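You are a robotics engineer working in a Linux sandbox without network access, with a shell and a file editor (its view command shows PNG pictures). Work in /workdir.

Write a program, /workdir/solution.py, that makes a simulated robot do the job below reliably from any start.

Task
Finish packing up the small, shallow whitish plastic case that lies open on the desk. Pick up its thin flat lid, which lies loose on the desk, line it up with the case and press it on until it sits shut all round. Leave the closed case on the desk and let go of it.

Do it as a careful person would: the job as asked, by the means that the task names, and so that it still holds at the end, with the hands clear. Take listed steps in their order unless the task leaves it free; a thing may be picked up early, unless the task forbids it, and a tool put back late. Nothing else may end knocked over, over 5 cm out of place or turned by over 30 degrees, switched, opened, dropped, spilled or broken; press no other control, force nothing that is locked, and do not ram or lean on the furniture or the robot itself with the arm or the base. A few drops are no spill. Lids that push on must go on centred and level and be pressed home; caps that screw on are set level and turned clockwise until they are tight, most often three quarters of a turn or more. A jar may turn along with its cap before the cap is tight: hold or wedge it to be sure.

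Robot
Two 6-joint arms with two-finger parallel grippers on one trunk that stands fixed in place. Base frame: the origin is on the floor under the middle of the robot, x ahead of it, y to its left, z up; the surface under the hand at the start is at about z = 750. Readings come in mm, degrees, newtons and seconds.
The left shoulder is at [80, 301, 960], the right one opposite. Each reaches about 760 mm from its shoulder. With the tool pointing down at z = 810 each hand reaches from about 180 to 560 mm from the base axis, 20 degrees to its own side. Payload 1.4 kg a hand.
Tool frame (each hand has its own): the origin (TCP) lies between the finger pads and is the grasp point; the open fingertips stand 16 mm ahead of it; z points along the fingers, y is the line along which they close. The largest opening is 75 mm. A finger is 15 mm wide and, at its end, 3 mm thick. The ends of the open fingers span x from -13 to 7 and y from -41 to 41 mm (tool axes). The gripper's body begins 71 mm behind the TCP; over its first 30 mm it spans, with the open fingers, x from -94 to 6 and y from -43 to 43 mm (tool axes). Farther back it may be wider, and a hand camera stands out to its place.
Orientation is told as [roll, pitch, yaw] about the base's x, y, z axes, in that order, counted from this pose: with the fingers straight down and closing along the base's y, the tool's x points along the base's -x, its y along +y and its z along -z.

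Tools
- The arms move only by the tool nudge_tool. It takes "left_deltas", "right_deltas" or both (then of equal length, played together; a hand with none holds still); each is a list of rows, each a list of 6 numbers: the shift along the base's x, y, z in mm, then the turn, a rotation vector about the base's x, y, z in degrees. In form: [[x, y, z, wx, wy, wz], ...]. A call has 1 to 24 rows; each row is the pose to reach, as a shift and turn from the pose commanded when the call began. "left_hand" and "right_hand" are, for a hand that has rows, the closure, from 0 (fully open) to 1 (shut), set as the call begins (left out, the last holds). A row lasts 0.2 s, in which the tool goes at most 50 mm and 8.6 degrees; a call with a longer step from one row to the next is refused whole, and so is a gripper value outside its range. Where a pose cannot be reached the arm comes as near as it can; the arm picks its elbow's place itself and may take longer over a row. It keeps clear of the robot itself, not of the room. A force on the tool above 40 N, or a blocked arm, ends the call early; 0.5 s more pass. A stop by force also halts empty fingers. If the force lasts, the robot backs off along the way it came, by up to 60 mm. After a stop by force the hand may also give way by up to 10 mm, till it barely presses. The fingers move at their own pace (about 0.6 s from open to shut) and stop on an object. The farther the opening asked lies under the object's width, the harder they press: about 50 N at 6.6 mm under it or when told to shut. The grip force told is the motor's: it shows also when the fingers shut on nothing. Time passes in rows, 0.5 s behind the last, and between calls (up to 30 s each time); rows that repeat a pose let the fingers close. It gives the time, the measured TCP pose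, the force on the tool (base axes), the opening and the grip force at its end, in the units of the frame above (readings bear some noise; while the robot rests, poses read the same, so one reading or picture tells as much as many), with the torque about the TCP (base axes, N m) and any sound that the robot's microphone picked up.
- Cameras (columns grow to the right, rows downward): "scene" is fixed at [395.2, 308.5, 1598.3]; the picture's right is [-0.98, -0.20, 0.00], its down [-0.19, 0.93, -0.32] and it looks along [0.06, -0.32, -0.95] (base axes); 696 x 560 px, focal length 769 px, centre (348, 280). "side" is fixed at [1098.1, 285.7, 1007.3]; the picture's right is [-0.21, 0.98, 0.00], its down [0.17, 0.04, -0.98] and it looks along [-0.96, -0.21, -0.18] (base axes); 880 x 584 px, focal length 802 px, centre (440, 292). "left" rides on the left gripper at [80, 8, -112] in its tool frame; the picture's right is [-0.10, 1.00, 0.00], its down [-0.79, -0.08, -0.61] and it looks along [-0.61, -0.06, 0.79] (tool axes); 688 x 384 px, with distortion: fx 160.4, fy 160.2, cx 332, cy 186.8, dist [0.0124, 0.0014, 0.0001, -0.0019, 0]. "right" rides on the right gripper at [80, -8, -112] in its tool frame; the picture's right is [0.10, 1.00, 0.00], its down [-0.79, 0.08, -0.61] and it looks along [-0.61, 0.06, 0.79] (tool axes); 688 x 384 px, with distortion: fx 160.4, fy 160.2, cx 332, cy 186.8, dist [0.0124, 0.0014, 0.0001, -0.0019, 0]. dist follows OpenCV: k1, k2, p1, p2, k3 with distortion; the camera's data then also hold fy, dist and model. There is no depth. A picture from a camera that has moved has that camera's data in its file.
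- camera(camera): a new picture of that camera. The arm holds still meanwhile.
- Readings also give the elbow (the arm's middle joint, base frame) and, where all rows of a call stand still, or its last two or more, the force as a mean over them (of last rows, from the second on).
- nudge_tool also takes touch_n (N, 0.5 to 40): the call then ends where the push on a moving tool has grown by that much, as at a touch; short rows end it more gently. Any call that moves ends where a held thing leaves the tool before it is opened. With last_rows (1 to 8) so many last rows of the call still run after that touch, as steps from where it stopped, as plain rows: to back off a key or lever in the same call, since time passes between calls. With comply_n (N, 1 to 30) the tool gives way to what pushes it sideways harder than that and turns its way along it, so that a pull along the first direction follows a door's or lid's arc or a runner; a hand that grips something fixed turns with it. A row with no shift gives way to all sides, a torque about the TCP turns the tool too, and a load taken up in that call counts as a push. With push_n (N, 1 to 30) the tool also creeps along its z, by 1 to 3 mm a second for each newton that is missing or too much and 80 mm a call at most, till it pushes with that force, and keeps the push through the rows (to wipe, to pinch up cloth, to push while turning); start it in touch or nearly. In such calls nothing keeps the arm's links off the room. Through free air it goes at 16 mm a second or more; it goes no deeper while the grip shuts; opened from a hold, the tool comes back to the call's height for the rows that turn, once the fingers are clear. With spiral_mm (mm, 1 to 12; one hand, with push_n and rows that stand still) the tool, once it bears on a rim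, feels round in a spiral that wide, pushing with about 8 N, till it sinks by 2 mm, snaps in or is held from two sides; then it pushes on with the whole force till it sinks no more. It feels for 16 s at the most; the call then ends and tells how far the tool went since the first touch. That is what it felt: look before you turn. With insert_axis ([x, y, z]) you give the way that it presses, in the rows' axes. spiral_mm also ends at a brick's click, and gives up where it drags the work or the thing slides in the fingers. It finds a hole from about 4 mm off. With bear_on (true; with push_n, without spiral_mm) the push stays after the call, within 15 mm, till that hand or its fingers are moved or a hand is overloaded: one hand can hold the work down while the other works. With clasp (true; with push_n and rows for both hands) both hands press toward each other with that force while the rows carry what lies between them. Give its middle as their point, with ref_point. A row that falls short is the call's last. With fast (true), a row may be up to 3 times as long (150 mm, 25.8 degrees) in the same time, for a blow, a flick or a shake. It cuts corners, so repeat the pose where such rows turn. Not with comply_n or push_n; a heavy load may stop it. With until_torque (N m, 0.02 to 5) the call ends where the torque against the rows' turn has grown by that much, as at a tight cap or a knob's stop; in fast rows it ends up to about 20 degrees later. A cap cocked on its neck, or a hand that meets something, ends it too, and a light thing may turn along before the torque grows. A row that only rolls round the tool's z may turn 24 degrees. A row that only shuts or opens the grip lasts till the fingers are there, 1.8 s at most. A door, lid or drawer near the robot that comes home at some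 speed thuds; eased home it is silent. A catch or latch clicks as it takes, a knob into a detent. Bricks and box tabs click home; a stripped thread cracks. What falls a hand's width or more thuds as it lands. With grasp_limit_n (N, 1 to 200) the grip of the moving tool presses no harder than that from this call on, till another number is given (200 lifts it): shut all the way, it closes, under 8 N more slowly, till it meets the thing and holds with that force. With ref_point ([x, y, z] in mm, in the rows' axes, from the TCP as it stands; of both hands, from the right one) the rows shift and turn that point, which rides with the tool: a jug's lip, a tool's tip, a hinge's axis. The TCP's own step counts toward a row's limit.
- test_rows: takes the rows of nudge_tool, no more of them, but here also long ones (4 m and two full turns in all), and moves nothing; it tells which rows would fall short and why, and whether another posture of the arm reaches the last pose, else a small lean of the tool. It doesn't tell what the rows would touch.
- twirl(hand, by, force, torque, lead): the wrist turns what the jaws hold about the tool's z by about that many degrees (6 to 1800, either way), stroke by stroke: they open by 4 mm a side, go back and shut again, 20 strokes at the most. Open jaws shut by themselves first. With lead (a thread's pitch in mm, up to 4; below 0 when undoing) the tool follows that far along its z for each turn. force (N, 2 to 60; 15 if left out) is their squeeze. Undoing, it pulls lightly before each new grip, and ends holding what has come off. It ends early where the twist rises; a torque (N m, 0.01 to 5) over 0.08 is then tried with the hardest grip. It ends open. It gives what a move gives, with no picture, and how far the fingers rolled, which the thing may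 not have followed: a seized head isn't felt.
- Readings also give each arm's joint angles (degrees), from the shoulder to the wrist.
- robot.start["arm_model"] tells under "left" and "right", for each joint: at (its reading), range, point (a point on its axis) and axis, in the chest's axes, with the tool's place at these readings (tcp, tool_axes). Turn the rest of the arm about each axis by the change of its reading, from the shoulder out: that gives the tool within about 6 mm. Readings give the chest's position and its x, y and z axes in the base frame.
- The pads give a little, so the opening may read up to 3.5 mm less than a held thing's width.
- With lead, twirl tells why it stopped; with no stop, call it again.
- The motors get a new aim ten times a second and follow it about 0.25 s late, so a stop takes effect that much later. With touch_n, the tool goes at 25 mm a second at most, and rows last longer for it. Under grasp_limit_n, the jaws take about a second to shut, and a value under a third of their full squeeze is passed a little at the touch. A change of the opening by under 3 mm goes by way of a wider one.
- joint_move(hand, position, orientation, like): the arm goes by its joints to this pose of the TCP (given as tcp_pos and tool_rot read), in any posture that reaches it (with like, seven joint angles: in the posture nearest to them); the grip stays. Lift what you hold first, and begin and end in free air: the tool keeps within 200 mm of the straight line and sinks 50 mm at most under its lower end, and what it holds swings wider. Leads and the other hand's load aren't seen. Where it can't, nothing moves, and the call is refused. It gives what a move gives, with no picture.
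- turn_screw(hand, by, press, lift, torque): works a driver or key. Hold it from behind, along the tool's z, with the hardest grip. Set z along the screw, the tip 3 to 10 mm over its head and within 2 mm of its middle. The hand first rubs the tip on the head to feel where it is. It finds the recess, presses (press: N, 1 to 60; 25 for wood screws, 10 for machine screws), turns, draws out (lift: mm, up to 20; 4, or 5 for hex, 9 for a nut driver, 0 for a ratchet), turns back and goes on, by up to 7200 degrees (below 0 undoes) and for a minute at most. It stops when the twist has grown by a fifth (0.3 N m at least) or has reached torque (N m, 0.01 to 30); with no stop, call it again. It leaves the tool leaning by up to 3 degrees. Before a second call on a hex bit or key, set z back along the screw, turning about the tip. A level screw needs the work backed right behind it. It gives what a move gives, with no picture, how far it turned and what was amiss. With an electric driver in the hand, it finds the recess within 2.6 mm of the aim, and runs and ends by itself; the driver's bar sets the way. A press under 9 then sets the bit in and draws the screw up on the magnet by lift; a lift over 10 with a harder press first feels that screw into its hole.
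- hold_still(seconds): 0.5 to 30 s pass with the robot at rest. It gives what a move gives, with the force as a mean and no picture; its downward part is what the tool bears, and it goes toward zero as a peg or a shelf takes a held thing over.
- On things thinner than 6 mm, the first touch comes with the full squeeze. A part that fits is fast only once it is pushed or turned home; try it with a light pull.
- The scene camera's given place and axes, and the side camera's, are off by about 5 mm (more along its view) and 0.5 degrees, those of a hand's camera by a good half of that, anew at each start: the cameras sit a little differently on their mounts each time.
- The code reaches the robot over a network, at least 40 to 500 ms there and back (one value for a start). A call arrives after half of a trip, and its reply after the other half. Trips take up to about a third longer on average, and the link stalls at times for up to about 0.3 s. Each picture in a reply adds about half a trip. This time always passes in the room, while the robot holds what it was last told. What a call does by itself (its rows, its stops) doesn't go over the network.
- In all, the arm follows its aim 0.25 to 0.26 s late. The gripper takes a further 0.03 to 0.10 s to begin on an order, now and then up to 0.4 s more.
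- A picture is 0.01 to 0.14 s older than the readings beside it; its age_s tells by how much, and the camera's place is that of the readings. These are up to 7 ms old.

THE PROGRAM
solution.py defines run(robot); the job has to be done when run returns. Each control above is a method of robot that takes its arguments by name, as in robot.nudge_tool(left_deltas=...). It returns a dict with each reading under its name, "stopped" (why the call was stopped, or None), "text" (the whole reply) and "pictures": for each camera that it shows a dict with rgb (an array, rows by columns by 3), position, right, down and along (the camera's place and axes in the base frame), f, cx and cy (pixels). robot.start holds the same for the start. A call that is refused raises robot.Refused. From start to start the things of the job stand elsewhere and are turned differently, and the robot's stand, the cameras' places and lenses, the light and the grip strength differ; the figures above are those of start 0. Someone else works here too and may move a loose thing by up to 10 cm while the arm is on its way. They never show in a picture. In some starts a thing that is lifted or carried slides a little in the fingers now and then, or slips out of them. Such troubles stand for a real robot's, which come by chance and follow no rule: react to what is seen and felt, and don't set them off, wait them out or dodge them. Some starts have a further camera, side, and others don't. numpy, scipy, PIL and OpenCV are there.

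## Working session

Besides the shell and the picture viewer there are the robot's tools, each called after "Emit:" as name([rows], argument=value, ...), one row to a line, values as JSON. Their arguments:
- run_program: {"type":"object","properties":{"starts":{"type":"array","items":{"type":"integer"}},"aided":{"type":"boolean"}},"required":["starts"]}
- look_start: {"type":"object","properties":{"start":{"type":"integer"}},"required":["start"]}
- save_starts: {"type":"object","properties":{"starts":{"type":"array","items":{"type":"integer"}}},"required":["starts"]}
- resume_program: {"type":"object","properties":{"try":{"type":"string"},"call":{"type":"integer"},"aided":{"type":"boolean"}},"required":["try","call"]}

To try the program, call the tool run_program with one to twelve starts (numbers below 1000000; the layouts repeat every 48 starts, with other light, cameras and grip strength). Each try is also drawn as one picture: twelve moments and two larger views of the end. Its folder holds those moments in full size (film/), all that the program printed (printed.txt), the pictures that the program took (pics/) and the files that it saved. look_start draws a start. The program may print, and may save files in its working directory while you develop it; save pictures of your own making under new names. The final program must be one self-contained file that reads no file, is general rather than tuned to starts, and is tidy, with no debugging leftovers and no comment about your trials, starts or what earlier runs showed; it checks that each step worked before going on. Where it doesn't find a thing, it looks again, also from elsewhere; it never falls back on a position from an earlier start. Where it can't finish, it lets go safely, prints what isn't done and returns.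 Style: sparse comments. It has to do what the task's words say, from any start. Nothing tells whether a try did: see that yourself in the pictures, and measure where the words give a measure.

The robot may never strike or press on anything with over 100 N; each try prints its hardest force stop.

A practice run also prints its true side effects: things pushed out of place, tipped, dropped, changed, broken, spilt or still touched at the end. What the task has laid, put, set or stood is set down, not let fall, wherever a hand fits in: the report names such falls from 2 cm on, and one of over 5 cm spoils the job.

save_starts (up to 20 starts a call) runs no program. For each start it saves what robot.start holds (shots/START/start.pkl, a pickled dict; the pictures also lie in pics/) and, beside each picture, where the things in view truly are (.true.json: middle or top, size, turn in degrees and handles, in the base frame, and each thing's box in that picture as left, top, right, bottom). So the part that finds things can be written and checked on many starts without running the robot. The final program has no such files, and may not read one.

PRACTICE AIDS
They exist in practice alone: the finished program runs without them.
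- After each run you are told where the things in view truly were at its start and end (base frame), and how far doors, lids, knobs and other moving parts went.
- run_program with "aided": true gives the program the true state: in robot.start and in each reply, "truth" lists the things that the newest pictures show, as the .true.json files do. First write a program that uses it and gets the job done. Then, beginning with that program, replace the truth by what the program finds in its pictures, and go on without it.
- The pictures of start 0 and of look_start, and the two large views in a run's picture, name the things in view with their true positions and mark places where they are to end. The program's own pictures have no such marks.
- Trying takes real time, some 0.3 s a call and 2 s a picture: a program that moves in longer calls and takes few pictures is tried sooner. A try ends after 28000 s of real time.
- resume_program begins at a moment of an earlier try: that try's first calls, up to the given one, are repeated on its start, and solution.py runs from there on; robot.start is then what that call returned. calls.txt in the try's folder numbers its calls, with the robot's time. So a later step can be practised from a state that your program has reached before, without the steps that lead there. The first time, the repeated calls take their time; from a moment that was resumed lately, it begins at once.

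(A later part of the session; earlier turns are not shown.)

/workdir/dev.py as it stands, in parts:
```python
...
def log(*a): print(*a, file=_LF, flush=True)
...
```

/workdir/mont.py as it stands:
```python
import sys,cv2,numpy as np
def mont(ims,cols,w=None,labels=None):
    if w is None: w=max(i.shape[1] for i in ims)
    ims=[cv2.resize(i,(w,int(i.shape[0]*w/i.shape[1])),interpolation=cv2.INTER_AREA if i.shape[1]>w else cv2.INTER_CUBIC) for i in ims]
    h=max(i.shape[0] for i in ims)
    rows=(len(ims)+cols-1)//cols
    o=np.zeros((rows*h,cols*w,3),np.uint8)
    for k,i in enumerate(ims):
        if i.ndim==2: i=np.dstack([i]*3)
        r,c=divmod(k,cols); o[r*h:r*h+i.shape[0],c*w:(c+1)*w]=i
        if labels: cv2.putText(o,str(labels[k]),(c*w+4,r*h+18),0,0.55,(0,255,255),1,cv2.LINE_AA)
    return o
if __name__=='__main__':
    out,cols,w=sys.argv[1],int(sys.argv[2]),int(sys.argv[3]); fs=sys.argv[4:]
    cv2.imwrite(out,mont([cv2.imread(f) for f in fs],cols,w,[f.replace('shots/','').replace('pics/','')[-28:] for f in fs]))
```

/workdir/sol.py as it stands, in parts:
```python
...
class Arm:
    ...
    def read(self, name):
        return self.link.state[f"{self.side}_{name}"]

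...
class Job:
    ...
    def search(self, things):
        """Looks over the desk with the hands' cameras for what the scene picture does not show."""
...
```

```bash
cd /workdir && cut -c1-200 runs/040_start178/log.txt | sed 's/  */ /g; s/\[ /[/g; s/array//g' | awk '/^direct/{f=1} f' | grep -v '^ \[pic' | tail -100
```

```text
 r t201.4 [510.4 -13.3 750.2] lag [3. 2.1 14.5 0.7 -0.5 0.3] Fz 3.8 op 58.2
 down [-0.3 1.4 -4.8 0.1 -0. 0.1] tilt 16.0
 r t203.8 [510.6 -12.6 750.2] lag [3.2 2.8 14.5 0.9 -0.8 -0. ] Fz 4.3 op 35.3
 r t205.7 [509.5 -13.4 784.6] lag [-3.4 -1.5 -10.9 -0.4 1.2 0. ] Fz -2.2 op 35.3
 r t207.6 [487.2 -58.9 785.2] lag [-3.7 -0.3 -7.7 -0.5 0.9 -0. ] Fz -1.1 op 35.3
 held q 0.97 0.93 [-0.8 -1. 0.3 0.9 0. -0.3]
 sight case rough 0.99 q 0.94 [512.7 -114.6 763.5] [-1. -0. 21.6]
 r t210.7 [509.3 -91.3 779.9] lag [-1.8 2.6 4.7 0.6 -0.2 0.5] Fz -0.1 op 35.3
 held q 0.98 0.98 [-0.3 0.5 -0.2 0.1 0. 0. ]
 case q 0.99 [1.5 1.2 0. -0. 0.1 0.1]
 REL hover [1.6 20.8 17.8] [0.3 0.2 -0.1] TRUE [-0.1 21.5 19.5] yaw 0 tilt 2 case [514 -112 756]
 r t212.7 [519.8 -104.8 772.4] lag [-2.5 1.4 2.9 -0.2 -0. -0.4] Fz 0.3 op 35.3
 held q 0.95 0.95 [0.4 -0.3 0.3 0. 0. 0. ]
 case q 1.0 [0.9 0.8 0.1 -0. 0. 0. ]
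 REL hover [5.5 3.5 10.5] [0. 0.1 -0.3] TRUE [5. 4.5 11.5] yaw 0 tilt 2 case [514 -112 756]
 r t214.7 [514.7 -109.8 762.7] lag [-3.5 0.5 -8. -0.6 1.1 -0.1] Fz -0.8 op 35.3
 REL low [-1. 0.8 0.8] [0. 0.5 0. ] TRUE [-1.5 1.7 1.5] yaw 0 tilt 2 case [514 -112 756]
 r t216.1 [515.8 -109.1 761.3] lag [4.1 4.6 10.6 0.6 -0.8 -0.1] Fz 2.7 op 35.3
 REL land [0.3 1. -0.6] [0.3 0. -0. ] TRUE [-0. -0. 0.5] yaw 4 tilt 1 case [513 -110 756]
 r t218.0 [515.4 -108.6 759.8] lag [19.9 8.6 26.6 1.7 -4.5 0.1] Fz 6.7 op 34.8
 r t219.8 [514.7 -108.5 758.6] lag [35.5 15.2 45.1 3.2 -7.8 0.2] Fz 12.6 op 34.8
 r t221.6 [513.8 -107.9 757.3] lag [51.6 22.6 62.3 4.5 -11.1 0.1] Fz 17.7 op 34.8
SNAP False 20
 r t223.5 [515.2 -109. 760.6] lag [4.3 2.1 6.5 0.8 -1. -0.1] Fz 2.6 op 34.8
 REL after [-0.3 1.4 -1.3] [0.7 0. -0.1] TRUE [0.4 0.9 0.5] yaw 3 tilt 0 case [512 -111 756]
 ahead (([0., 0.]), ([0.7, 1. ])) [-1.9 -0.6]
 r t225.2 [513.1 -109.2 784.9] lag [-4.4 -1.2 -9.8 -0.3 1.3 -0.1] Fz -2.7 op 34.8
 r t227.5 [492.5 -56.3 787.6] lag [-2.5 1.3 -5.1 -0.4 0.9 -0.2] Fz -1.5 op 34.8
 held q 1.0 1.0 [-0.6 0.1 0.2 1.4 -0.1 0. ]
 sight case rough 0.99 q 0.97 [503. -111.6 769.2] [-2.5 3. 16.4]
 r t230.3 [501.8 -88.6 778.8] lag [-1.2 2.7 3.8 0.8 -0.2 0.7] Fz 0.7 op 34.8
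 held q 0.98 0.98 [0.2 -0.1 0.1 -0.1 -0.3 0. ]
 case q 0.95 [3.5 -1.5 0. 0. -0.1 0.7]
 REL hover [-0.4 22.8 17.3] [0.1 0.2 -0.5] TRUE [-4. 24.2 22.5] yaw -1 tilt 6 case [510 -111 756]
 r t232.3 [512.4 -105.9 772.7] lag [-1.8 0.4 4. -0.4 -0.1 -0.4] Fz -0.7 op 34.8
 held q 0.98 0.98 [0. -0.2 -0.4 -0.2 -0.2 -0.2]
 case q 0.75 [0.9 -0.8 -0.1 0. -0. -0. ]
 REL hover [4. 4. 10.8] [-0.4 0. -0.5] TRUE [0.3 4.1 16.5] yaw -1 tilt 6 case [510 -111 756]
 r t234.1 [507.3 -112.3 764.1] lag [-3. -0.2 -6.3 -0.8 0.9 -0.1] Fz -0.5 op 34.8
 REL low [-2.7 -0.7 2.3] [-0.2 0.4 0.1] TRUE [-6.3 -0.2 7.5] yaw -1 tilt 6 case [510 -111 756]
 r t235.4 [507.1 -111.5 757. ] lag [3.3 2.8 8.6 0.1 -1. 0.2] Fz 1.8 op 34.8
 REL land [-2.7 0.2 -4.9] [0. 0.1 0.1] TRUE [-6. 0.8 1.5] yaw -1 tilt 5 case [510 -111 756]
 r t237.4 [506.4 -110.4 754.7] lag [14.8 6.1 24.6 1.2 -3.7 0.1] Fz 6.5 op 34.8
 r t239.2 [506.7 -110.7 753.6] lag [27.5 10. 42.6 2. -6.1 0.1] Fz 13.2 op 34.8
 r t241.1 [505.7 -110. 752.8] lag [39.8 15.3 60.4 2.7 -8.6 0.3] Fz 19.0 op 34.8
SNAP False 20
 r t242.9 [507.6 -111. 755.3] lag [4.2 1.7 5.2 0.5 -1. -0. ] Fz 2.9 op 34.8
 REL after [-2.1 0.5 -6.5] [0.2 -0.1 0. ] TRUE [-5.1 0.5 -0.5] yaw 0 tilt 3 case [510 -111 756]
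 ahead (([-1.9, -0.6]), ([-5.4, 0.2])) [-0.4 -0.7]
 r t244.7 [505.8 -112.2 784.4] lag [-3.9 -2.4 -10.1 -0.5 1.1 -0.2] Fz -0.9 op 34.8
 r t246.9 [493. -55.3 787.2] lag [-1.6 1. -5.3 -0.3 0.7 -0.1] Fz -0.9 op 34.8
 held q 0.95 0.95 [0.3 0.5 0.1 0.8 -1.9 0.1]
 sight case rough 0.97 q 0.97 [510.7 -112. 756.5] [2.3 -3.7 17.2]
 r t250.1 [508.1 -91.5 777.1] lag [-3.3 -0.2 -7.3 -0.7 1. -0.1] Fz -0.2 op 34.8
 held q 0.98 0.98 [-0.2 -0.3 -0.3 0.1 -0.1 0. ]
 case q 0.99 [1.4 1.3 0.1 -0.1 0. 0.1]
 REL hover [2.5 19.1 15.1] [0.1 0.3 -0. ] TRUE [0.9 19.6 16.5] yaw 0 tilt 1 case [510 -111 756]
 r t252.0 [515.9 -105.5 772. ] lag [-1.1 1.2 3.6 -0.2 -0.2 -0.1] Fz 0.3 op 34.8
 held q 1.0 1.0 [0.3 0.1 0.1 -0. 0.1 -0. ]
 case q 1.0 [0.1 0.3 -0.1 -0. -0. 0.1]
 REL hover [5.9 3.2 10.1] [-0.1 0.3 -0. ] TRUE [4.4 3.8 12.5] yaw 0 tilt 1 case [510 -111 756]
 r t253.8 [510.1 -111.3 763.3] lag [-3.2 -0.1 -7.2 -0.5 0.9 -0.5] Fz -1.9 op 34.8
 REL low [-1.4 -0.6 1.4] [0.1 0.3 -0.3] TRUE [-3.2 -0.1 3.5] yaw 0 tilt 1 case [510 -111 756]
 r t255.2 [506.9 -111.9 758.2] lag [2.8 2.8 14.7 0.7 -0.9 -0.2] Fz 6.2 op 34.8
 REL land [-4.6 -0.2 -3.7] [-0. 0.7 0.1] TRUE [-6.3 -0.1 -0.5] yaw 0 tilt 2 case [510 -111 756]
 r t257.2 [506.3 -111.5 757.4] lag [16.2 6.6 25.9 1.4 -3.7 0.1] Fz 7.8 op 34.8
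 r t259.0 [505.8 -111.5 756.5] lag [29.3 11.6 44.1 2.4 -6.3 0.1] Fz 13.5 op 34.8
 r t260.9 [505.6 -111.2 755.5] lag [43.4 17.3 61.3 3.3 -9.1 0.2] Fz 18.4 op 34.8
SNAP False 20
 r t262.7 [507.4 -110.9 758.6] lag [4.6 2.4 7.2 0.5 -1. 0. ] Fz 1.5 op 34.8
 REL after [-3.8 0.6 -3.3] [0.2 0.6 0.1] TRUE [-5.1 0.5 -0.5] yaw 0 tilt 2 case [510 -111 756]
 ahead (([-0.4, -0.7]), ([-6.4, -0.2])) [0.9 -0.6]
 r t264.4 [508.2 -110.9 786.7] lag [-1.7 -0.6 -7.8 -0.1 0.5 0. ] Fz -2.0 op 34.8
 r t266.7 [494.4 -55. 786.1] lag [-2.6 0.3 -6.5 -0.3 0.8 -0. ] Fz -0.3 op 34.8
 held q 0.97 0.97 [-0.3 -0.3 0.4 -0.3 1. 0. ]
 sight case rough 0.98 q 0.95 [509.1 -113.4 761.5] [0. -0.2 17.4]
 r t269.9 [508.6 -90.9 777.9] lag [-4.2 -0.5 -6.4 -0.5 0.8 -0.3] Fz -1.5 op 34.8
 held q 0.98 1.0 [0.2 0.4 -0.1 -0. -0. 0.1]
 case q 1.0 [1.8 1.4 0.1 -0. 0. 0.2]
 REL hover [2.9 19.7 16.2] [0.1 0.2 -0.2] TRUE [1.9 19.3 17.5] yaw 0 tilt 1 case [510 -111 756]
 r t271.9 [518.8 -105.2 772.5] lag [-0.9 0.6 3.5 -0.1 -0.1 -0.1] Fz 0.4 op 34.8
 held q 0.98 0.98 [-0.1 -0.2 -0.2 -0. 0.1 0. ]
 case q 1.0 [-0.2 0.4 -0. 0. -0. -0.1]
 REL hover [8.3 2.4 10.6] [0.1 0. 0.2] TRUE [7.2 3. 12.5] yaw 0 tilt 1 case [510 -111 756]
 r t273.8 [511.7 -110.9 763.3] lag [-3.9 1.3 -7.4 -0.2 1.3 -0. ] Fz -1.4 op 34.8
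 REL low [-0.2 -0.9 1.4] [-0.1 0.5 -0. ] TRUE [-1.9 0.6 3.5] yaw 0 tilt 1 case [510 -111 756]
 r t275.1 [510.5 -111.1 759.8] lag [1.6 2.4 8.7 0.4 -0.5 -0.1] Fz 2.2 op 34.8
 REL land [-1.4 -0.8 -2.1] [0.1 0.3 0. ] TRUE [-3.2 -0.1 0.5] yaw 0 tilt 1 case [510 -111 756]
 r t277.3 [509.6 -110.7 758.5] lag [17.6 7.3 25.9 1.5 -4. 0.1] Fz 7.2 op 34.8
 r t279.1 [508.9 -110.7 757.1] lag [31.7 12.9 43.9 2.6 -6.8 0.1] Fz 12.8 op 34.8
 r t281.0 [508.3 -110.4 755.7] lag [46.7 19.1 60.8 3.7 -10.1 0.3] Fz 19.0 op 34.8
SNAP False 20
 !! ['heard: snap']
 r t282.8 [511.2 -110.3 758.5] lag [5.1 2.4 5.7 0.6 -1.3 -0.1] Fz 1.7 op 34.8
 REL after [-0.5 -0.3 -3.4] [0.3 0. -0. ] TRUE [-1.9 0.6 -0.5] yaw -1 tilt 2 case [510 -111 756]
 r t284.3 [507.7 -111.4 757.5] lag [1.7 1.3 4.7 0.3 -0.6 -0.1] Fz 0.4 op 58.0
 r t286.4 [506.3 -111.9 795.8] lag [-3.8 -0.8 -9.3 -0.4 1.1 0. ] Fz -1.9 op 58.0
 r t287.8 [475.8 -125.3 860.3] lag [1.3 0. -4.7 -0.1 0.2 0.1] Fz -0.3 op 58.0
 r t291.2 [275.3 -450.4 940.3] lag [2.6 -1.4 0.3 -0.3 0.1 -0.1] Fz -0.4 op 58.0
survey {'lid': ([508.4, -109.3, 755. , 20. ])}
```

```bash
cd /workdir && ls runs/040_start178/film runs/040_start178/pics | tail -30; python3 - <<'E'
import pickle
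P=pickle.load(open('runs/040_start178/pics.pkl','rb'))
for p in P[-4:]:
    print(p[0],p[1],p[2]['time'],[(x['name'],x['centre'],x['yaw'],x['tilt']) for x in p[2].get('truth',[]) if 'case' in x['name']])
E
```

```text
157_right.json
157_right.png
162_right.json
162_right.png
166_right.json
166_right.png
168_right.json
168_right.png
170_right.json
170_right.png
172_right.json
172_right.png
174_right.json
174_right.png
180_right.json
180_right.png
183_right.json
183_right.png
185_right.json
185_right.png
187_right.json
187_right.png
190_right.json
190_right.png
192_right.json
192_right.png
197_right.json
197_right.png
203_scene.json
203_scene.png
62 right 273.8 [('small plastic case', [510.0, -111.0, 756.0], -159.0, 0), ('plastic case lid', [508.0, -111.0, 768.0], -159.0, 1)]
63 right 275.1 [('small plastic case', [510.0, -111.0, 756.0], -159.0, 0), ('plastic case lid', [507.0, -112.0, 765.0], -159.0, 1)]
64 right 282.8 [('small plastic case', [510.0, -111.0, 756.0], -159.0, 0), ('plastic case lid', [508.0, -111.0, 764.0], -160.0, 2)]
65 scene 291.2 [('small plastic case', [510.0, -111.0, 756.0], -159.0, 0)]
```

View /workdir/runs/040_start178/film.png

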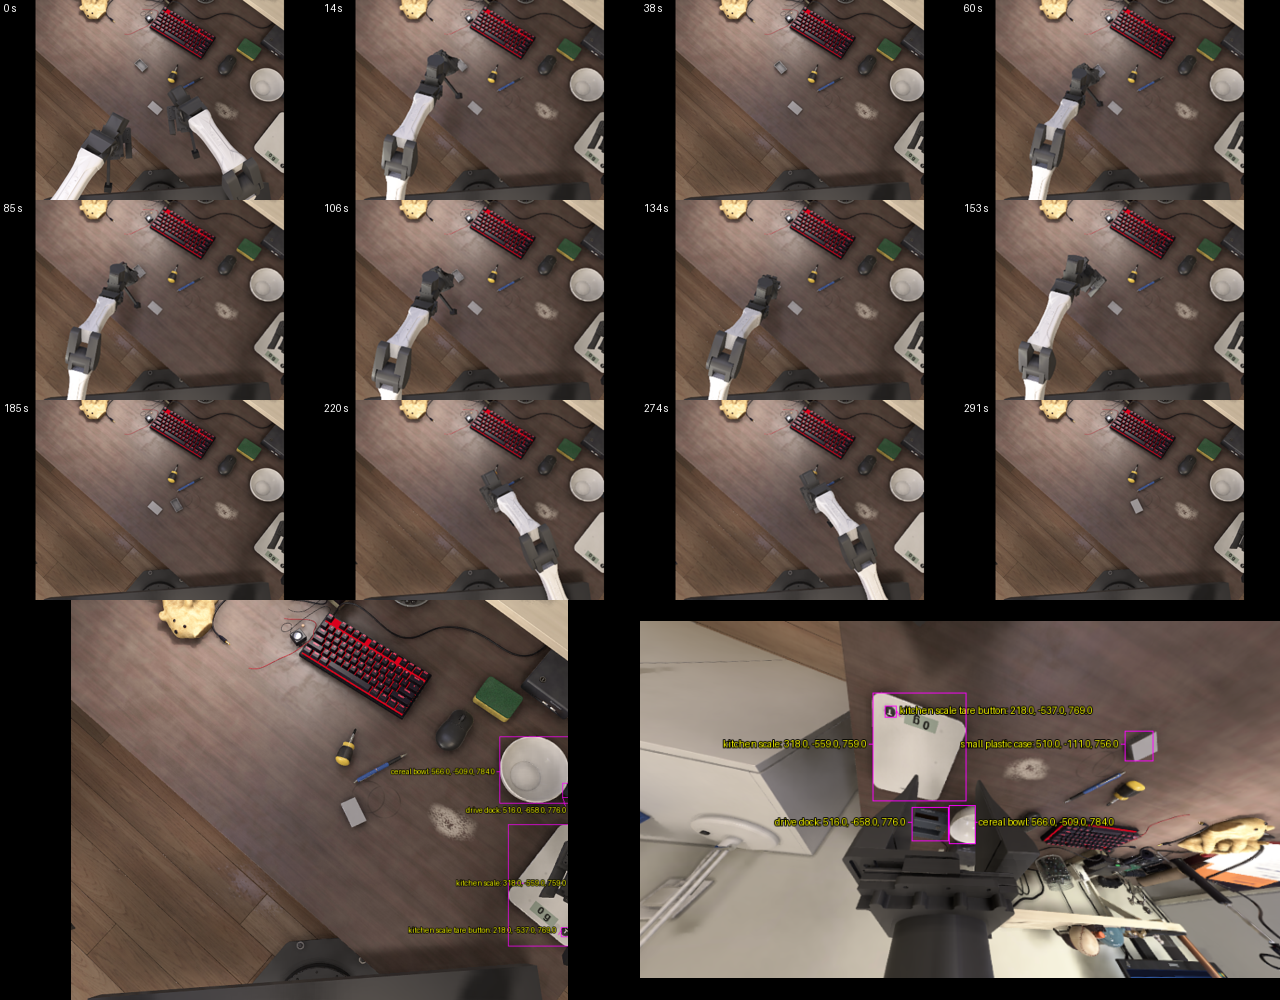

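```bash
cd /workdir && tail -12 runs/040_start178/calls.txt | cut -c1-150; cat mk.sh; cat e19.py | head -40
```

```text
162 275.1 s nudge_tool
163 275.2 s camera
164 277.3 s nudge_tool
165 279.1 s nudge_tool
166 281.0 s nudge_tool
167 282.8 s nudge_tool
168 282.9 s camera
169 284.3 s nudge_tool
170 286.4 s nudge_tool
171 287.8 s nudge_tool
172 291.2 s nudge_tool
173 291.4 s camera
#!/bin/sh
# usage: mk.sh eN.py : dev build whose run() is replaced by the experiment's
cd /workdir; cat p1.py p2.py p3.py $1 dev.py > solution.py


class Stop(Exception): pass
_guide = Arm.guide
def guide(self, *targets, pace=8, push=0.0):
    if push == 3:
        return _guide(self, raised(targets[0], 5), pace=pace)
    return _guide(self, *targets, pace=pace, push=push)
Arm.guide = guide
def safe_stroke(case, bearing): return 64
_Job = Job
class Job(_Job):
    def drag(self, *a):
        _Job.drag(self, *a)
        dbg_side(self)
        raise Stop
_run0 = run
def run(robot):
    try: _run0(robot)
    except Stop: pass
```

```bash
cd /workdir && cat > solution.py <<'E'
def run(robot):
    for i in range(2):
        r = robot.camera(camera="right")
        print([(x['name'],x['centre'],x['yaw'],x['tilt']) for x in r.get('truth',[]) if 'case' in x['name']])
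        robot.hold_still(seconds=2)
E
```

```text
(no output)
```

Emit:
resume_program(try="040_start178", call=170, aided=true)

```text
start 178: the program ran to its end; ended at 291 s after 4 calls; force stops 0; side effects: none; picture: runs/041_start178/film.png
truly, at the start (base frame, mm): small plastic case middle [714.0, 37.0, 756.0], turned -141.0 degrees; plastic case lid middle [509.0, -14.0, 752.0], turned -135.0 degrees; pen middle [608.0, -184.0, 755.0], turned -65.0 degrees; stubby screwdriver middle [665.0, -113.0, 766.0], turned -25.0 degrees; right control key middle [744.0, -241.0, 775.0], slid to -0.0 (shut 0.0, open 4.0); computer mouse middle [686.0, -361.0, 769.0], turned -129.0 degrees; menu key middle [759.0, -222.0, 775.0], slid to -0.0 (shut 0.0, open 4.0); function key middle [773.0, -203.0, 775.0], slid to -0.0 (shut 0.0, open 4.0); right shift key middle [768.0, -241.0, 776.0], slid to -0.0 (shut 0.0, open 4.0); right alt key middle [788.0, -185.0, 775.0], slid to -0.0 (shut 0.0, open 4.0); slash key middle [790.0, -213.0, 775.0], slid to -0.0 (shut 0.0, open 4.0)
truly, at the end (base frame, mm): small plastic case middle [510.0, -111.0, 756.0], turned -157.0 degrees; plastic case lid middle [510.0, -111.0, 763.0], turned -159.0 degrees; pen middle [608.0, -184.0, 755.0], turned -65.0 degrees; stubby screwdriver middle [665.0, -113.0, 766.0], turned -25.0 degrees; right control key middle [744.0, -241.0, 775.0], slid to -0.0 (shut 0.0, open 4.0); menu key middle [759.0, -222.0, 775.0], slid to -0.0 (shut 0.0, open 4.0); function key middle [773.0, -203.0, 775.0], slid to -0.0 (shut 0.0, open 4.0); right alt key middle [788.0, -185.0, 775.0], slid to -0.0 (shut 0.0, open 4.0); right shift key middle [768.0, -241.0, 776.0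], slid to -0.0 (shut 0.0, open 4.0); slash key middle [790.0, -213.0, 775.0], slid to -0.0 (shut 0.0, open 4.0); computer mouse middle [686.0, -361.0, 769.0], turned -129.0 degrees; full stop key middle [801.0, -198.0, 775.0], slid to -0.0 (shut 0.0, open 4.0); enter key middle [780.0, -257.0, 776.0], slid to -0.0 (shut 0.0, open 4.0); comma key middle [813.0, -183.0, 775.0], slid to -0.0 (shut 0.0, open 4.0); quote key middle [799.0, -232.0, 776.0], slid to -0.0 (shut 0.0, open 4.0); semicolon key middle [810.0, -218.0, 776.0], slid to -0.0 (shut 0.0, open 4.0)
truly, parts that move: right control key slides from 0 (shut) to 4 (open) mm: -0 at the start, -0 to -0 on the way, -0 at the end; menu key slides from 0 (shut) to 4 (open) mm: -0 at the start, -0 to -0 on the way, -0 at the end; function key slides from 0 (shut) to 4 (open) mm: -0 at the start, -0 to -0 on the way, -0 at the end; right shift key slides from 0 (shut) to 4 (open) mm: -0 at the start, -0 to -0 on the way, -0 at the end; right alt key slides from 0 (shut) to 4 (open) mm: -0 at the start, -0 to -0 on the way, -0 at the end; slash key slides from 0 (shut) to 4 (open) mm: -0 at the start, -0 to -0 on the way, -0 at the end; kitchen scale tare button slides from 0 (shut) to 2 (open) mm: -0 at the start, -0 to -0 on the way, -0 at the end; dock copy button slides from 0 (shut) to 2 (open) mm: -0 at the start, -0 to -0 on the way, -0 at the end
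[('small plastic case', [510.0, -111.0, 756.0], -157.0, 0), ('plastic case lid', [510.0, -111.0, 763.0], -159.0, 0)]
[('small plastic case', [510.0, -111.0, 756.0], -157.0, 0), ('plastic case lid', [510.0, -111.0, 763.0], -159.0, 0)]
```

```bash
cd /workdir && cut -c1-200 runs/040_start17/log.txt | sed 's/  */ /g; s/\[ /[/g; s/array//g' | awk '/^direct/{f=1} f' | grep -v '^ r t' | head -90; cat vw.py
```

```text
direct right [0. 16. -0.] 17
 [pic 5 right t58.3]
 sight lid rough 1.0 q 1.0 [506.5 -28.7 750.5] [-2.5 4.4 41.5]
 off [1.3 0.1 -69.5 -0.9 0.3 -3.2] level 2
 [pic 6 right t61.4]
 sight lid rough 1.0 q 1.0 [509.5 -22.7 755.2] [0.4 -0.5 41.6]
 off [0.7 1. -29.3 0. 0.3 0. ] level 1
 [pic 7 right t63.9]
 sight lid rough 1.0 q 1.0 [509.4 -22.6 755.1] [-0.3 -0.1 41.7]
 off [2.9 1.4 -11.7 0. -0.9 0.1] level 0
 down [-2.5 -1.4 -3. -0.4 0.8 0.1] tilt 19.0
 [pic 8 right t73.4]
 held q 0.85 0.87 [-0.9 -4.1 0.1 0.5 0.3 -0. ]
 sight case rough 1.0 q 1.0 [461.6 47.6 763.1] [0.6 0. 34.6]
 [pic 9 right t77.3]
 held q 0.88 0.9 [-0.1 0.6 0.8 0.2 0.1 -0. ]
 case q 1.0 [-0.4 -0.3 0.1 -0. 0. 0.1]
 REL hover [5.1 -18.4 18.1] [0.2 0.2 0.2] TRUE [8.3 -17.9 16.5] yaw 0 tilt 2 case [458 55 756]
 [pic 10 right t79.8]
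 held q 0.88 0.75 [0.4 -0.1 -0.5 -0.5 0.6 0.2]
 case q 1.0 [0.1 -0.1 0.1 -0. 0. 0.5]
 REL hover [5.9 -2.2 13.4] [-0.1 1.1 -0.2] TRUE [7.4 -1.6 11.5] yaw 0 tilt 2 case [458 55 756]
 [pic 11 right t82.2]
 REL low [0.7 -0.5 7.8] [0.1 -0.5 0.1] TRUE [6.4 0.4 8.5] yaw 0 tilt 1 case [456 53 756]
 [pic 12 right t84.1]
 REL land [1.1 0.1 0.5] [-0.1 -0.1 0.1] TRUE [6.1 1.8 0.5] yaw 0 tilt 0 case [458 54 756]
SNAP False 20
 [pic 13 right t92.5]
 REL after [1.6 -0.7 0.7] [-0.2 -0.2 -0. ] TRUE [6.1 1.8 0.5] yaw 0 tilt 1 case [458 54 756]
 ahead (([0., 0.]), ([2.3, 0.1])) [-1.9 -0. ]
 [pic 14 right t97.1]
 held q 0.9 0.9 [-0.6 -0.4 -0. 0.9 -1.1 -0.1]
 sight case rough 1.0 q 1.0 [461.2 46.5 762.1] [-0.4 -0.2 35.7]
 [pic 15 right t100.9]
 held q 0.88 0.93 [-0.1 0.2 0.1 0.2 0.2 0. ]
 case q 1.0 [0. -0.7 0.1 0. 0. 0.3]
 REL hover [3.8 -18.5 18.6] [0.5 0.1 -0.1] TRUE [6.5 -18.3 17.5] yaw 0 tilt 1 case [458 54 756]
 [pic 16 right t103.4]
 held q 0.88 0.82 [-0.1 0.2 -0.1 -0.2 -0. 0.3]
 case q 1.0 [0.2 0.1 0. -0. -0. 0.3]
 REL hover [2.7 -1.7 7.9] [-0.1 0.7 0.2] TRUE [3.8 -1.6 6.5] yaw 1 tilt 2 case [458 54 756]
 [pic 17 right t105.5]
 REL low [-2. -0.6 4.7] [0.1 -0.5 0.1] TRUE [4.2 0.6 6.5] yaw 0 tilt 0 case [457 52 756]
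 [pic 18 right t107.5]
 REL land [-2.4 0.1 0.3] [-0.1 0.1 0.1] TRUE [4.2 0.6 0.5] yaw 1 tilt 0 case [457 53 756]
SNAP False 20
 [pic 19 right t116.0]
 REL after [-1.1 -0.8 -0.4] [-0.1 0. 0. ] TRUE [4.2 0.6 -0.5] yaw 1 tilt 2 case [457 53 756]
 ahead (([-1.9, -0. ]), ([-1.3, 0.1])) [-0.6 -0.1]
 [pic 20 right t120.8]
 held q 0.76 0.76 [0.3 0. 0.6 1.6 -2.7 -0. ]
 sight case rough 1.0 q 1.0 [460.7 45.9 762.9] [-0.5 0. 35.3]
SETBACK the case is out of reach for this grip on the lid
 [pic 21 scene t138.8]
survey {'lid': ([509.8, -22.8, 755. , 45. ]), 'case': ([458., 44., 762., 40.])}
direct right [0. 22. -0.] 23
 [pic 22 right t148.2]
 sight lid rough 1.0 q 1.0 [509.2 -23.5 751.6] [0.6 0.8 41.7]
 off [2.1 1. -67.1 0.6 0.9 -3.1] level 2
 [pic 23 right t150.8]
 sight lid rough 1.0 q 1.0 [510.6 -25. 754.9] [0. -0. 41.5]
 off [1.7 0.3 -30.8 0.2 -0.5 -0.3] level 1
 [pic 24 right t153.2]
 sight lid rough 1.0 q 1.0 [510.5 -24.9 754.8] [0.2 -0.2 41.6]
 off [-0.6 1.7 -14.9 0.1 0. -0. ] level 0
 down [-0.9 -0. -3.1 -0. -0.1 0. ] tilt 22.0
 [pic 25 right t162.7]
 held q 0.95 0.9 [-1.4 -4.1 -0.3 -0.5 0.4 -0.5]
 sight case rough 1.0 q 1.0 [460.4 45.7 762.9] [0.2 -0.3 35.1]
 [pic 26 right t166.5]
 held q 0.94 0.94 [-0.3 0.5 0.2 -0. 0. -0. ]
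 case q 1.0 [-2.1 -1.3 -0.1 -0.1 0. -0. ]
 REL hover [9.1 -19. 17.6] [0.3 -0. 0. ] TRUE [10.3 -18.3 17.5] yaw -1 tilt 1 case [457 53 756]
 [pic 27 right t169.0]
 held q 0.95 0.77 [0.2 -0.3 -0.1 0. -0. 0. ]
 case q 1.0 [-0.6 -0.9 0.1 -0. -0. 0.4]
 REL hover [7.2 -1.9 9.6] [0.1 0. -0.3] TRUE [7.4 -1.7 9.5] yaw -1 tilt 1 case [457 53 756]
 [pic 28 right t171.4]
 REL low [0. -0.3 2.2] [0.1 0. -0. ] TRUE [-0. -0. 1.5] yaw 1 tilt 1 case [458 54 756]
 [pic 29 right t173.2]
 REL land [0.1 0. -0.4] [-0.1 -0.1 0. ] TRUE [0.6 0.8 0.5] yaw 1 tilt 1 case [458 54 756]
 !! ['heard: snap']
SNAP True 14
 [pic 30 right t179.6]
 REL after [0.4 -0.6 -0.8] [-0.3 0. -0.1] TRUE [-0. -0. -1.5] yaw 1 tilt 0 case [458 54 756]
 [pic 31 scene t189.9]
survey {'lid': ([455.2, 44.3, 755. , 40. ])}
import pickle,sys,cv2,numpy as np
from mont import mont
from vis0 import View
run=sys.argv[1]; L=pickle.load(open(f'runs/{run}/log.pkl','rb'))
idx=eval(sys.argv[2]) if len(sys.argv)>2 else range(len(L))
cols=int(sys.argv[3]) if len(sys.argv)>3 else 4
ims=[];lab=[]
for i in idx:
    tag,cam,p,R,o=L[i]; v=View(o['pictures'][cam]); P=p+R@[5,0,16]; u=v.proj(P)
    r=int(v.f[0]*60/((P-v.c)@v.R[:,2]))
    c=cv2.getRectSubPix(np.ascontiguousarray(v.rgb[...,::-1]),(2*r,2*r),tuple(map(float,u.round()+.5)))
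    ims.append(np.clip(c*1.3,0,255).astype(np.uint8));lab.append(f'{i} {tag}')
cv2.imwrite('v/c.png',mont(ims,cols,int(sys.argv[4]) if len(sys.argv)>4 else 400,lab))
```

```bash
cd /workdir && cut -c1-200 runs/040_start17/log.txt | sed 's/  */ /g; s/\[ /[/g; s/array//g' | awk '/pic 7 /{f=1} /pic 14 /{f=0} f'; python3 - <<'E'
import pickle,numpy as np
np.set_printoptions(precision=1,suppress=True,linewidth=200)
M=pickle.load(open('runs/040_start17/mov.pkl','rb'))
for m in M:
    if 66<m[1]<86: print(m[1],m[2],m[3],m[4])
P=pickle.load(open('runs/040_start17/pics.pkl','rb'))
for p in P[8:14]:
    print(p[0],p[2]['time'],p[2]['right_tcp_pos'],[(x['centre'],x['yaw'],x['tilt']) for x in p[2].get('truth',[]) if 'case' in x['name']])
E
```

```text
 [pic 7 right t63.9]
 sight lid rough 1.0 q 1.0 [509.4 -22.6 755.1] [-0.3 -0.1 41.7]
 off [2.9 1.4 -11.7 0. -0.9 0.1] level 0
 r t67.1 [506.8 -24. 752. ] lag [0.6 -0.2 16.1 0.2 0.3 -0.3] Fz 4.9 op 57.9
 down [-2.5 -1.4 -3. -0.4 0.8 0.1] tilt 19.0
 r t69.7 [507.8 -21.3 751.6] lag [1.6 2.5 15.7 1. -0.3 -0.1] Fz 3.6 op 35.1
 r t71.7 [505.8 -22.9 785.2] lag [-4.1 -2.8 -11.6 -0.6 1.3 -0.1] Fz -1.3 op 35.1
 r t73.4 [492.2 0.3 791.3] lag [-1.2 -1.7 -3.7 -0.2 0.7 0.2] Fz -1.2 op 35.1
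 [pic 8 right t73.4]
 held q 0.85 0.87 [-0.9 -4.1 0.1 0.5 0.3 -0. ]
 sight case rough 1.0 q 1.0 [461.6 47.6 763.1] [0.6 0. 34.6]
 r t77.3 [474.5 37.1 781.2] lag [0.8 0.2 4.6 0.5 -0.2 0.5] Fz 0.3 op 35.1
 [pic 9 right t77.3]
 held q 0.88 0.9 [-0.1 0.6 0.8 0.2 0.1 -0. ]
 case q 1.0 [-0.4 -0.3 0.1 -0. 0. 0.1]
 REL hover [5.1 -18.4 18.1] [0.2 0.2 0.2] TRUE [8.3 -17.9 16.5] yaw 0 tilt 2 case [458 55 756]
 r t79.8 [465.7 50.8 777.1] lag [1.4 0.1 7.3 0.4 -0.2 0.3] Fz 1.1 op 35.1
 [pic 10 right t79.8]
 held q 0.88 0.75 [0.4 -0.1 -0.5 -0.5 0.6 0.2]
 case q 1.0 [0.1 -0.1 0.1 -0. 0. 0.5]
 REL hover [5.9 -2.2 13.4] [-0.1 1.1 -0.2] TRUE [7.4 -1.6 11.5] yaw 0 tilt 2 case [458 55 756]
 r t82.2 [460.5 49.2 771.5] lag [-0.1 -2.5 -1.4 0. 0.3 0.2] Fz -1.0 op 35.1
 [pic 11 right t82.2]
 REL low [0.7 -0.5 7.8] [0.1 -0.5 0.1] TRUE [6.4 0.4 8.5] yaw 0 tilt 1 case [456 53 756]
 r t84.1 [460.5 49.9 764.2] lag [5.3 3. 17.7 1. -1. 0.3] Fz 4.8 op 35.1
 [pic 12 right t84.1]
 REL land [1.1 0.1 0.5] [-0.1 -0.1 0.1] TRUE [6.1 1.8 0.5] yaw 0 tilt 0 case [458 54 756]
 r t86.5 [460.4 48.7 763.9] lag [17.2 13.6 32.1 3.2 -4. -0. ] Fz 7.1 op 35.1
 r t88.5 [459.9 47.3 763. ] lag [30.7 24.2 54.1 5.4 -6.7 -0. ] Fz 13.4 op 35.1
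 r t90.5 [458.8 47.4 762.2] lag [44.4 37. 74.7 7.7 -9.6 0.2] Fz 19.1 op 35.1
SNAP False 20
 r t92.5 [461.3 49.6 764.4] lag [5. 3.3 8.5 0.8 -1.1 -0.1] Fz 2.5 op 35.1
 [pic 13 right t92.5]
 REL after [1.6 -0.7 0.7] [-0.2 -0.2 -0. ] TRUE [6.1 1.8 0.5] yaw 0 tilt 1 case [458 54 756]
 ahead (([0., 0.]), ([2.3, 0.1])) [-1.9 -0. ]
 r t94.7 [460. 48.5 784.6] lag [-2.5 -3.2 -12.4 -0.8 0.9 0. ] Fz -1.6 op 35.1
 r t97.1 [491.8 -0.7 786.8] lag [-0.8 -3.5 -8.1 -0.4 0.9 0.3] Fz -1.5 op 35.1
67.1 [32.1 69.  49.1 48.2 88.4 -9.9] [31.9 68.  47.3 51.1 88.  -9.7] [31.9, 68.0, 0.0, 47.4, 51.0, 88.0, -9.7]
69.7 [32.1 69.  49.1 48.2 88.4 -9.9] [32.  67.3 49.  49.2 87.7 -9.7] [32.0, 67.3, 0.0, 48.9, 49.3, 87.8, -9.7]
71.7 [32.1 64.1 44.8 55.8 88.  -9.9] [32.  65.3 45.1 55.8 87.8 -9.9] [32.0, 65.2, 0.0, 45.1, 55.8, 87.8, -9.9]
73.4 [35.1 65.4 42.6 57.5 89.5 -4.8] [35.  66.  42.3 57.9 89.2 -5.1] [34.9, 65.9, 0.0, 42.4, 57.9, 89.1, -5.1]
77.3 [39.3 72.3 33.  61.7 91.7  4.5] [39.2 71.3 34.  61.3 91.4  4. ] [39.2, 71.3, 0.0, 33.9, 61.3, 91.3, 4.0]
79.8 [41.2 73.8 31.6 61.8 92.3  6.1] [41.  73.1 31.2 62.4 92.1  5.8] [41.0, 73.5, 0.0, 30.5, 62.8, 92.0, 5.8]
82.2 [41.5 67.1 44.2 53.6 92.4  6.2] [41.3 66.9 44.9 53.3 92.   5.8] [41.3, 66.9, 0.0, 44.9, 53.3, 92.1, 5.8]
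84.1 [41.5 69.9 44.7 52.4 92.4  6.2] [41.4 68.4 43.8 53.4 92.2  5.8] [41.4, 68.5, 0.0, 43.5, 53.6, 92.2, 5.8]
8 73.4 [492.9, 1.1, 803.7] [([458.0, 55.0, 756.0], -142.0, 0), ([493.0, 7.0, 791.0], -136.0, 1)]
9 77.3 [475.4, 37.8, 794.1] [([458.0, 55.0, 756.0], -142.0, 0), ([475.0, 45.0, 781.0], -142.0, 2)]
10 79.8 [466.5, 51.6, 790.0] [([458.0, 55.0, 756.0], -142.0, 0), ([465.0, 58.0, 776.0], -142.0, 2)]
11 82.2 [461.0, 49.7, 784.4] [([456.0, 53.0, 756.0], -141.0, 0), ([461.0, 57.0, 773.0], -141.0, 1)]
12 84.1 [461.0, 50.5, 777.1] [([458.0, 54.0, 756.0], -141.0, 0), ([462.0, 59.0, 765.0], -141.0, 0)]
13 92.5 [461.8, 50.2, 777.3] [([458.0, 54.0, 756.0], -141.0, 0), ([462.0, 59.0, 765.0], -141.0, 1)]
```

```bash
cd /workdir && cat > st1.py <<'E'
import glob,re,pickle,os,numpy as np,sys
np.set_printoptions(precision=1,suppress=True,linewidth=200)
rows=[]
def nums(s): return [float(x) for x in re.findall(r'-?\d+\.?\d*',s)]
for d in sorted(glob.glob('runs/0[2-9]*')):
    if int(d[5:8])<int(sys.argv[1]) or not os.path.exists(d+'/pics.pkl') or not os.path.exists(d+'/log.txt'): continue
    try: P=pickle.load(open(d+'/pics.pkl','rb'))
    except Exception: continue
    L=open(d+'/log.txt').read().split('\n'); tilt=q=None; n=0; pic=None; first=0
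    for i,l in enumerate(L):
        m=re.search(r'\[pic (\d+) (\w+)',l)
        if m: pic=int(m.group(1)); cam=m.group(2)
        if l.startswith('direct'): q=nums(l)[0]; first=0
        if 'down' in l and 'tilt' in l: tilt=nums(l)[-1]
        if 'REL land' in l and 'TRUE' in l:
            est=nums(l)[:3]; tr=nums(l.split('TRUE')[1])[:5]
            rest=[x for x in L[i+1:i+14]]
            ok=any('snap' in x for x in rest[:12] if 'heard' in x)
            elbow=P[pic][2][cam+'_joint angles'][3]
            rows.append((d[5:],cam[0],q,tilt,elbow,first,est,tr,ok)); first+=1
rows.sort(key=lambda r:r[4])
for r in rows: print(f"{r[0]:14s} {r[1]} q{r[2]:.0f} tilt{r[3]:3.0f} elb{r[4]:4.0f} n{r[5]} est {r[6][0]:5.1f}{r[6][1]:5.1f}{r[6][2]:5.1f}  true {r[7][0]:5.1f}{r[7][1]:5.1f} yaw{r[7][3]:3.0f} t{r[7][4]:2.0f} {'OK' if r[8] else '--'}")
E
python3 st1.py 29
```

```text
040_start17    r q0 tilt 19 elb  41 n1 est  -2.4  0.1  0.3  true   4.2  0.6 yaw  1 t 0 --
040_start14    r q0 tilt 22 elb  42 n0 est  -1.0  0.3 -0.9  true  -0.0  0.0 yaw -1 t 2 OK
040_start17    r q0 tilt 19 elb  44 n0 est   1.1  0.1  0.5  true   6.1  1.8 yaw  0 t 0 --
030_start1     r q0 tilt 20 elb  46 n0 est  -0.9 -1.3 -1.2  true   0.0 -0.0 yaw  1 t 2 OK
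033_start55    r q0 tilt 23 elb  46 n1 est  -1.9 -0.8  0.5  true   0.5  0.8 yaw  0 t 1 OK
033_start7     r q0 tilt 24 elb  47 n1 est  -1.7 -0.2 -0.7  true  -0.0 -0.0 yaw -1 t 1 OK
034_start49    r q0 tilt 16 elb  48 n0 est  -0.2  0.3 -1.1  true   1.0 -0.2 yaw  0 t 1 OK
034_start2     r q0 tilt 22 elb  49 n0 est  -0.2  0.4 -0.1  true   0.8 -0.6 yaw  1 t 1 OK
040_start174   r q0 tilt 14 elb  49 n0 est   0.5  0.5 -0.6  true   0.8 -0.6 yaw  0 t 1 OK
033_start55    r q0 tilt 23 elb  50 n0 est   1.1 -0.4  0.5  true   2.7  0.6 yaw  1 t 2 --
034_start11    r q0 tilt 20 elb  50 n0 est  -1.1  1.5 -0.7  true  -1.5  2.8 yaw  0 t 0 --
040_start170   r q0 tilt 21 elb  50 n0 est  -1.2  0.1 -1.9  true   0.7 -0.7 yaw  1 t 1 OK
040_start175   r q0 tilt 27 elb  51 n0 est  -1.4  0.1 -1.3  true   0.8 -0.6 yaw -1 t 1 OK
034_start11    r q0 tilt 20 elb  51 n1 est  -1.2  0.4 -2.2  true   0.7 -0.7 yaw  0 t 0 OK
034_start79    r q0 tilt 28 elb  51 n0 est   0.2  0.7 -1.7  true  -0.0 -0.0 yaw  0 t 0 OK
033_start7     r q0 tilt 24 elb  51 n0 est   2.8 -0.9  0.3  true   4.4 -0.4 yaw  0 t 1 --
034_start9     r q0 tilt 22 elb  52 n0 est  -0.6  0.1 -0.4  true   0.8 -0.6 yaw  0 t 0 OK
030_start13    r q0 tilt  6 elb  54 n0 est  -2.4  1.6 -3.6  true  -3.6  2.0 yaw  0 t 6 --
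030_start34    r q0 tilt 18 elb  54 n1 est  -2.1  2.0 -3.2  true  -3.6  1.9 yaw  0 t 1 --
040_start18    r q0 tilt 16 elb  54 n0 est  -1.3  0.7 -1.2  true  -0.0  0.0 yaw  1 t 1 OK
030_start13    r q0 tilt  6 elb  54 n1 est   0.5  0.8 -0.9  true  -0.0  0.0 yaw  0 t 1 OK
034_start31    l q2 tilt 24 elb  55 n0 est   0.1  0.4 -1.3  true  -0.0 -0.0 yaw  0 t 1 OK
040_start151   r q0 tilt 26 elb  55 n0 est  -0.2 -0.7 -0.9  true   0.9 -0.5 yaw  0 t 1 OK
034_start34    r q0 tilt 12 elb  56 n0 est  -0.2  0.9 -2.4  true   0.1 -1.4 yaw  1 t 1 OK
030_start34    r q0 tilt 18 elb  56 n2 est  -0.3  1.4 -2.7  true   0.7  0.7 yaw  0 t 3 OK
034_start10    r q0 tilt 21 elb  56 n0 est   0.9 -0.4 -1.1  true   0.9  0.4 yaw -1 t 2 OK
033_start74    l q3 tilt 20 elb  56 n0 est  -0.1 -0.6 -1.1  true   0.9  0.4 yaw  0 t 3 OK
033_start29    r q0 tilt 24 elb  56 n0 est  -0.3  0.1 -2.6  true  -3.6  0.4 yaw -1 t 2 --
033_start78    r q0 tilt 18 elb  56 n0 est   1.0  0.6 -1.4  true   0.0  0.0 yaw  2 t 1 OK
033_start57    l q3 tilt 20 elb  56 n0 est   1.2 -0.1 -1.6  true   0.9  0.4 yaw  1 t 3 OK
029_start37    r q1 tilt  6 elb  58 n0 est   0.4  2.2 -1.6  true  -2.9  0.7 yaw  0 t 2 OK
040_start145   r q0 tilt  6 elb  58 n0 est  -0.1 -0.9 -1.1  true   0.0  0.0 yaw  0 t 1 OK
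040_start17    r q0 tilt 22 elb  59 n0 est   0.1  0.0 -0.4  true   0.6  0.8 yaw  1 t 1 OK
040_start178   r q0 tilt 16 elb  59 n1 est  -2.7  0.2 -4.9  true  -6.0  0.8 yaw -1 t 5 --
034_start29    r q0 tilt 24 elb  59 n0 est  -0.1 -0.5 -0.6  true   0.0  0.0 yaw  0 t 1 OK
037_start21    l q0 tilt 16 elb  59 n1 est   2.1 -0.8 -1.5  true   0.3 -0.9 yaw  0 t 2 OK
033_start29    r q0 tilt 24 elb  59 n1 est   1.7  0.0 -1.6  true   0.0 -0.0 yaw  0 t 1 OK
034_start4     r q0 tilt  6 elb  60 n1 est  -2.1 -0.7 -0.7  true  -0.0  0.0 yaw  0 t 1 OK
030_start6     r q0 tilt  6 elb  61 n0 est  -0.8 -1.1 -1.7  true   0.9 -0.4 yaw -1 t 1 OK
030_start34    r q0 tilt 18 elb  62 n0 est  -1.9  1.2 -2.5  true  -3.6  0.5 yaw  0 t 1 --
037_start21    l q0 tilt 16 elb  62 n0 est  -4.9 -0.4 -2.3  true  -5.1  2.4 yaw  1 t 3 --
040_start178   r q0 tilt 16 elb  62 n2 est  -4.6 -0.2 -3.7  true  -6.3 -0.1 yaw  0 t 2 --
034_start4     r q0 tilt  6 elb  63 n0 est  -0.5 -0.1  2.0  true   2.8  1.5 yaw  0 t 2 --
033_start34    r q0 tilt 20 elb  64 n1 est   0.9  1.6 -1.5  true   0.7 -0.7 yaw  0 t 1 OK
040_start178   r q0 tilt 16 elb  64 n3 est  -1.4 -0.8 -2.1  true  -3.2 -0.1 yaw  0 t 1 OK
029_start59    r q3 tilt  8 elb  64 n0 est  -1.2  1.4 -1.7  true  -0.0 -0.0 yaw -1 t 1 OK
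033_start77    l q3 tilt 20 elb  65 n0 est   0.9 -0.0 -2.6  true  -0.9 -0.7 yaw -3 t 3 OK
038_start13    r q0 tilt 14 elb  65 n1 est   0.3  0.0 -4.5  true  -3.8  1.6 yaw -1 t 6 --
040_start178   r q0 tilt 16 elb  66 n0 est   0.3  1.0 -0.6  true  -0.0 -0.0 yaw  4 t 1 --
033_start34    r q0 tilt 20 elb  66 n0 est  -2.0  0.6 -2.4  true  -4.3  1.3 yaw  0 t 1 --
033_start34    r q0 tilt 18 elb  66 n0 est  -2.5  1.6 -2.1  true  -3.6  0.5 yaw  0 t 1 --
030_start0     r q0 tilt 20 elb  67 n0 est  -0.4  0.0 -0.9  true   0.7 -0.7 yaw -1 t 1 OK
030_start3     r q0 tilt  6 elb  68 n0 est  -0.5 -0.4 -0.8  true   0.8 -0.6 yaw  0 t 0 OK
038_start13    r q0 tilt 14 elb  68 n2 est  -0.7  0.2 -2.3  true  -0.0  0.0 yaw  0 t 1 OK
030_start8     r q0 tilt 16 elb  70 n0 est  -1.3  0.5 -1.5  true   0.6  0.8 yaw  1 t 1 OK
033_start34    r q0 tilt 18 elb  70 n1 est   0.4 -0.1 -2.4  true  -5.0  0.5 yaw  1 t 1 --
040_start16    r q0 tilt  6 elb  71 n0 est  -0.2 -0.4 -3.2  true  -0.0 -0.0 yaw -1 t 1 OK
033_start34    r q0 tilt 18 elb  72 n3 est  -2.5  0.6 -1.8  true  -5.0  0.6 yaw  0 t 1 --
033_start82    r q0 tilt 16 elb  72 n0 est   0.4  0.3 -1.4  true  -0.0  0.0 yaw -1 t 1 OK
030_start32    r q0 tilt  6 elb  72 n0 est  -1.5  0.1 -2.4  true  -1.8  0.8 yaw  0 t 0 OK
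034_start5     r q0 tilt  6 elb  72 n0 est   0.2  0.1 -1.8  true   0.0 -0.0 yaw  0 t 1 OK
033_start34    r q0 tilt 18 elb  72 n2 est  -2.4  1.7 -2.0  true  -3.6  2.0 yaw  0 t 1 --
038_start13    r q0 tilt 14 elb  72 n0 est  -4.0  0.4 -4.0  true  -5.0  0.1 yaw  0 t 2 --
031_start7     l q3 tilt 18 elb  73 n0 est  -1.5 -0.9 -2.7  true  -2.0 -0.9 yaw  0 t 3 OK
031_start29    l q3 tilt 24 elb  73 n0 est   1.5 -1.9 -1.7  true   0.9  0.4 yaw  0 t 2 OK
030_start12    r q0 tilt  6 elb  74 n0 est  -1.0 -1.4 -2.8  true  -0.0 -0.0 yaw -1 t 2 OK
033_start34    r q0 tilt 18 elb  74 n5 est  -2.0  0.3 -3.6  true  -3.6  0.6 yaw  0 t 2 --
033_start34    r q0 tilt 18 elb  75 n4 est  -1.2  1.1 -2.2  true  -3.6  2.0 yaw  0 t 1 --
033_start34    r q0 tilt 18 elb  75 n9 est  -2.9  0.9 -1.0  true  -4.3  1.3 yaw  0 t 1 --
034_start20    r q0 tilt  6 elb  75 n0 est  -2.9  1.1 -1.6  true  -0.2 -1.0 yaw  0 t 1 OK
033_start34    r q0 tilt 18 elb  77 n8 est  -1.9 -0.7 -1.5  true  -5.7  1.3 yaw  0 t 1 --
029_start25    l q3 tilt 13 elb  77 n0 est  -0.8  0.7 -2.5  true  -0.7  0.7 yaw  0 t 3 OK
033_start34    r q0 tilt 18 elb  77 n6 est  -1.6  1.1 -2.0  true  -5.7  1.3 yaw  1 t 1 --
033_start34    r q0 tilt 18 elb  78 n7 est  -1.3  1.2 -1.4  true  -3.6  0.6 yaw  1 t 1 --
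040_start173   l q3 tilt 24 elb  79 n0 est   1.1  0.5 -1.0  true  -0.0  0.0 yaw -1 t 2 OK
030_start68    r q0 tilt  6 elb  79 n0 est  -1.1  0.1 -2.8  true  -0.0  0.0 yaw  0 t 1 OK
031_start34    r q0 tilt 20 elb  80 n1 est   1.0  0.5 -1.9  true  -2.8  1.1 yaw  1 t 1 --
031_start34    r q0 tilt 20 elb  81 n0 est  -1.1  0.5 -2.1  true  -5.0  1.0 yaw  1 t 1 --
031_start34    r q0 tilt 20 elb  82 n3 est  -1.3  0.2 -1.6  true  -2.5  2.0 yaw -1 t 2 OK
031_start34    r q0 tilt 20 elb  82 n2 est  -3.6  0.1 -2.6  true  -5.0  0.8 yaw  0 t 2 --
036_start14    l q3 tilt 20 elb  88 n0 est  -1.7 -0.2 -1.8  true   0.7  0.6 yaw -1 t 3 OK
040_start15    r q0 tilt 16 elb  94 n1 est  -0.7 -1.0 -4.5  true  -0.0 -0.0 yaw  0 t 2 OK
040_start15    r q0 tilt 16 elb  96 n0 est  -2.6 -2.9 -4.4  true  -4.8 -1.4 yaw  1 t 3 --
```

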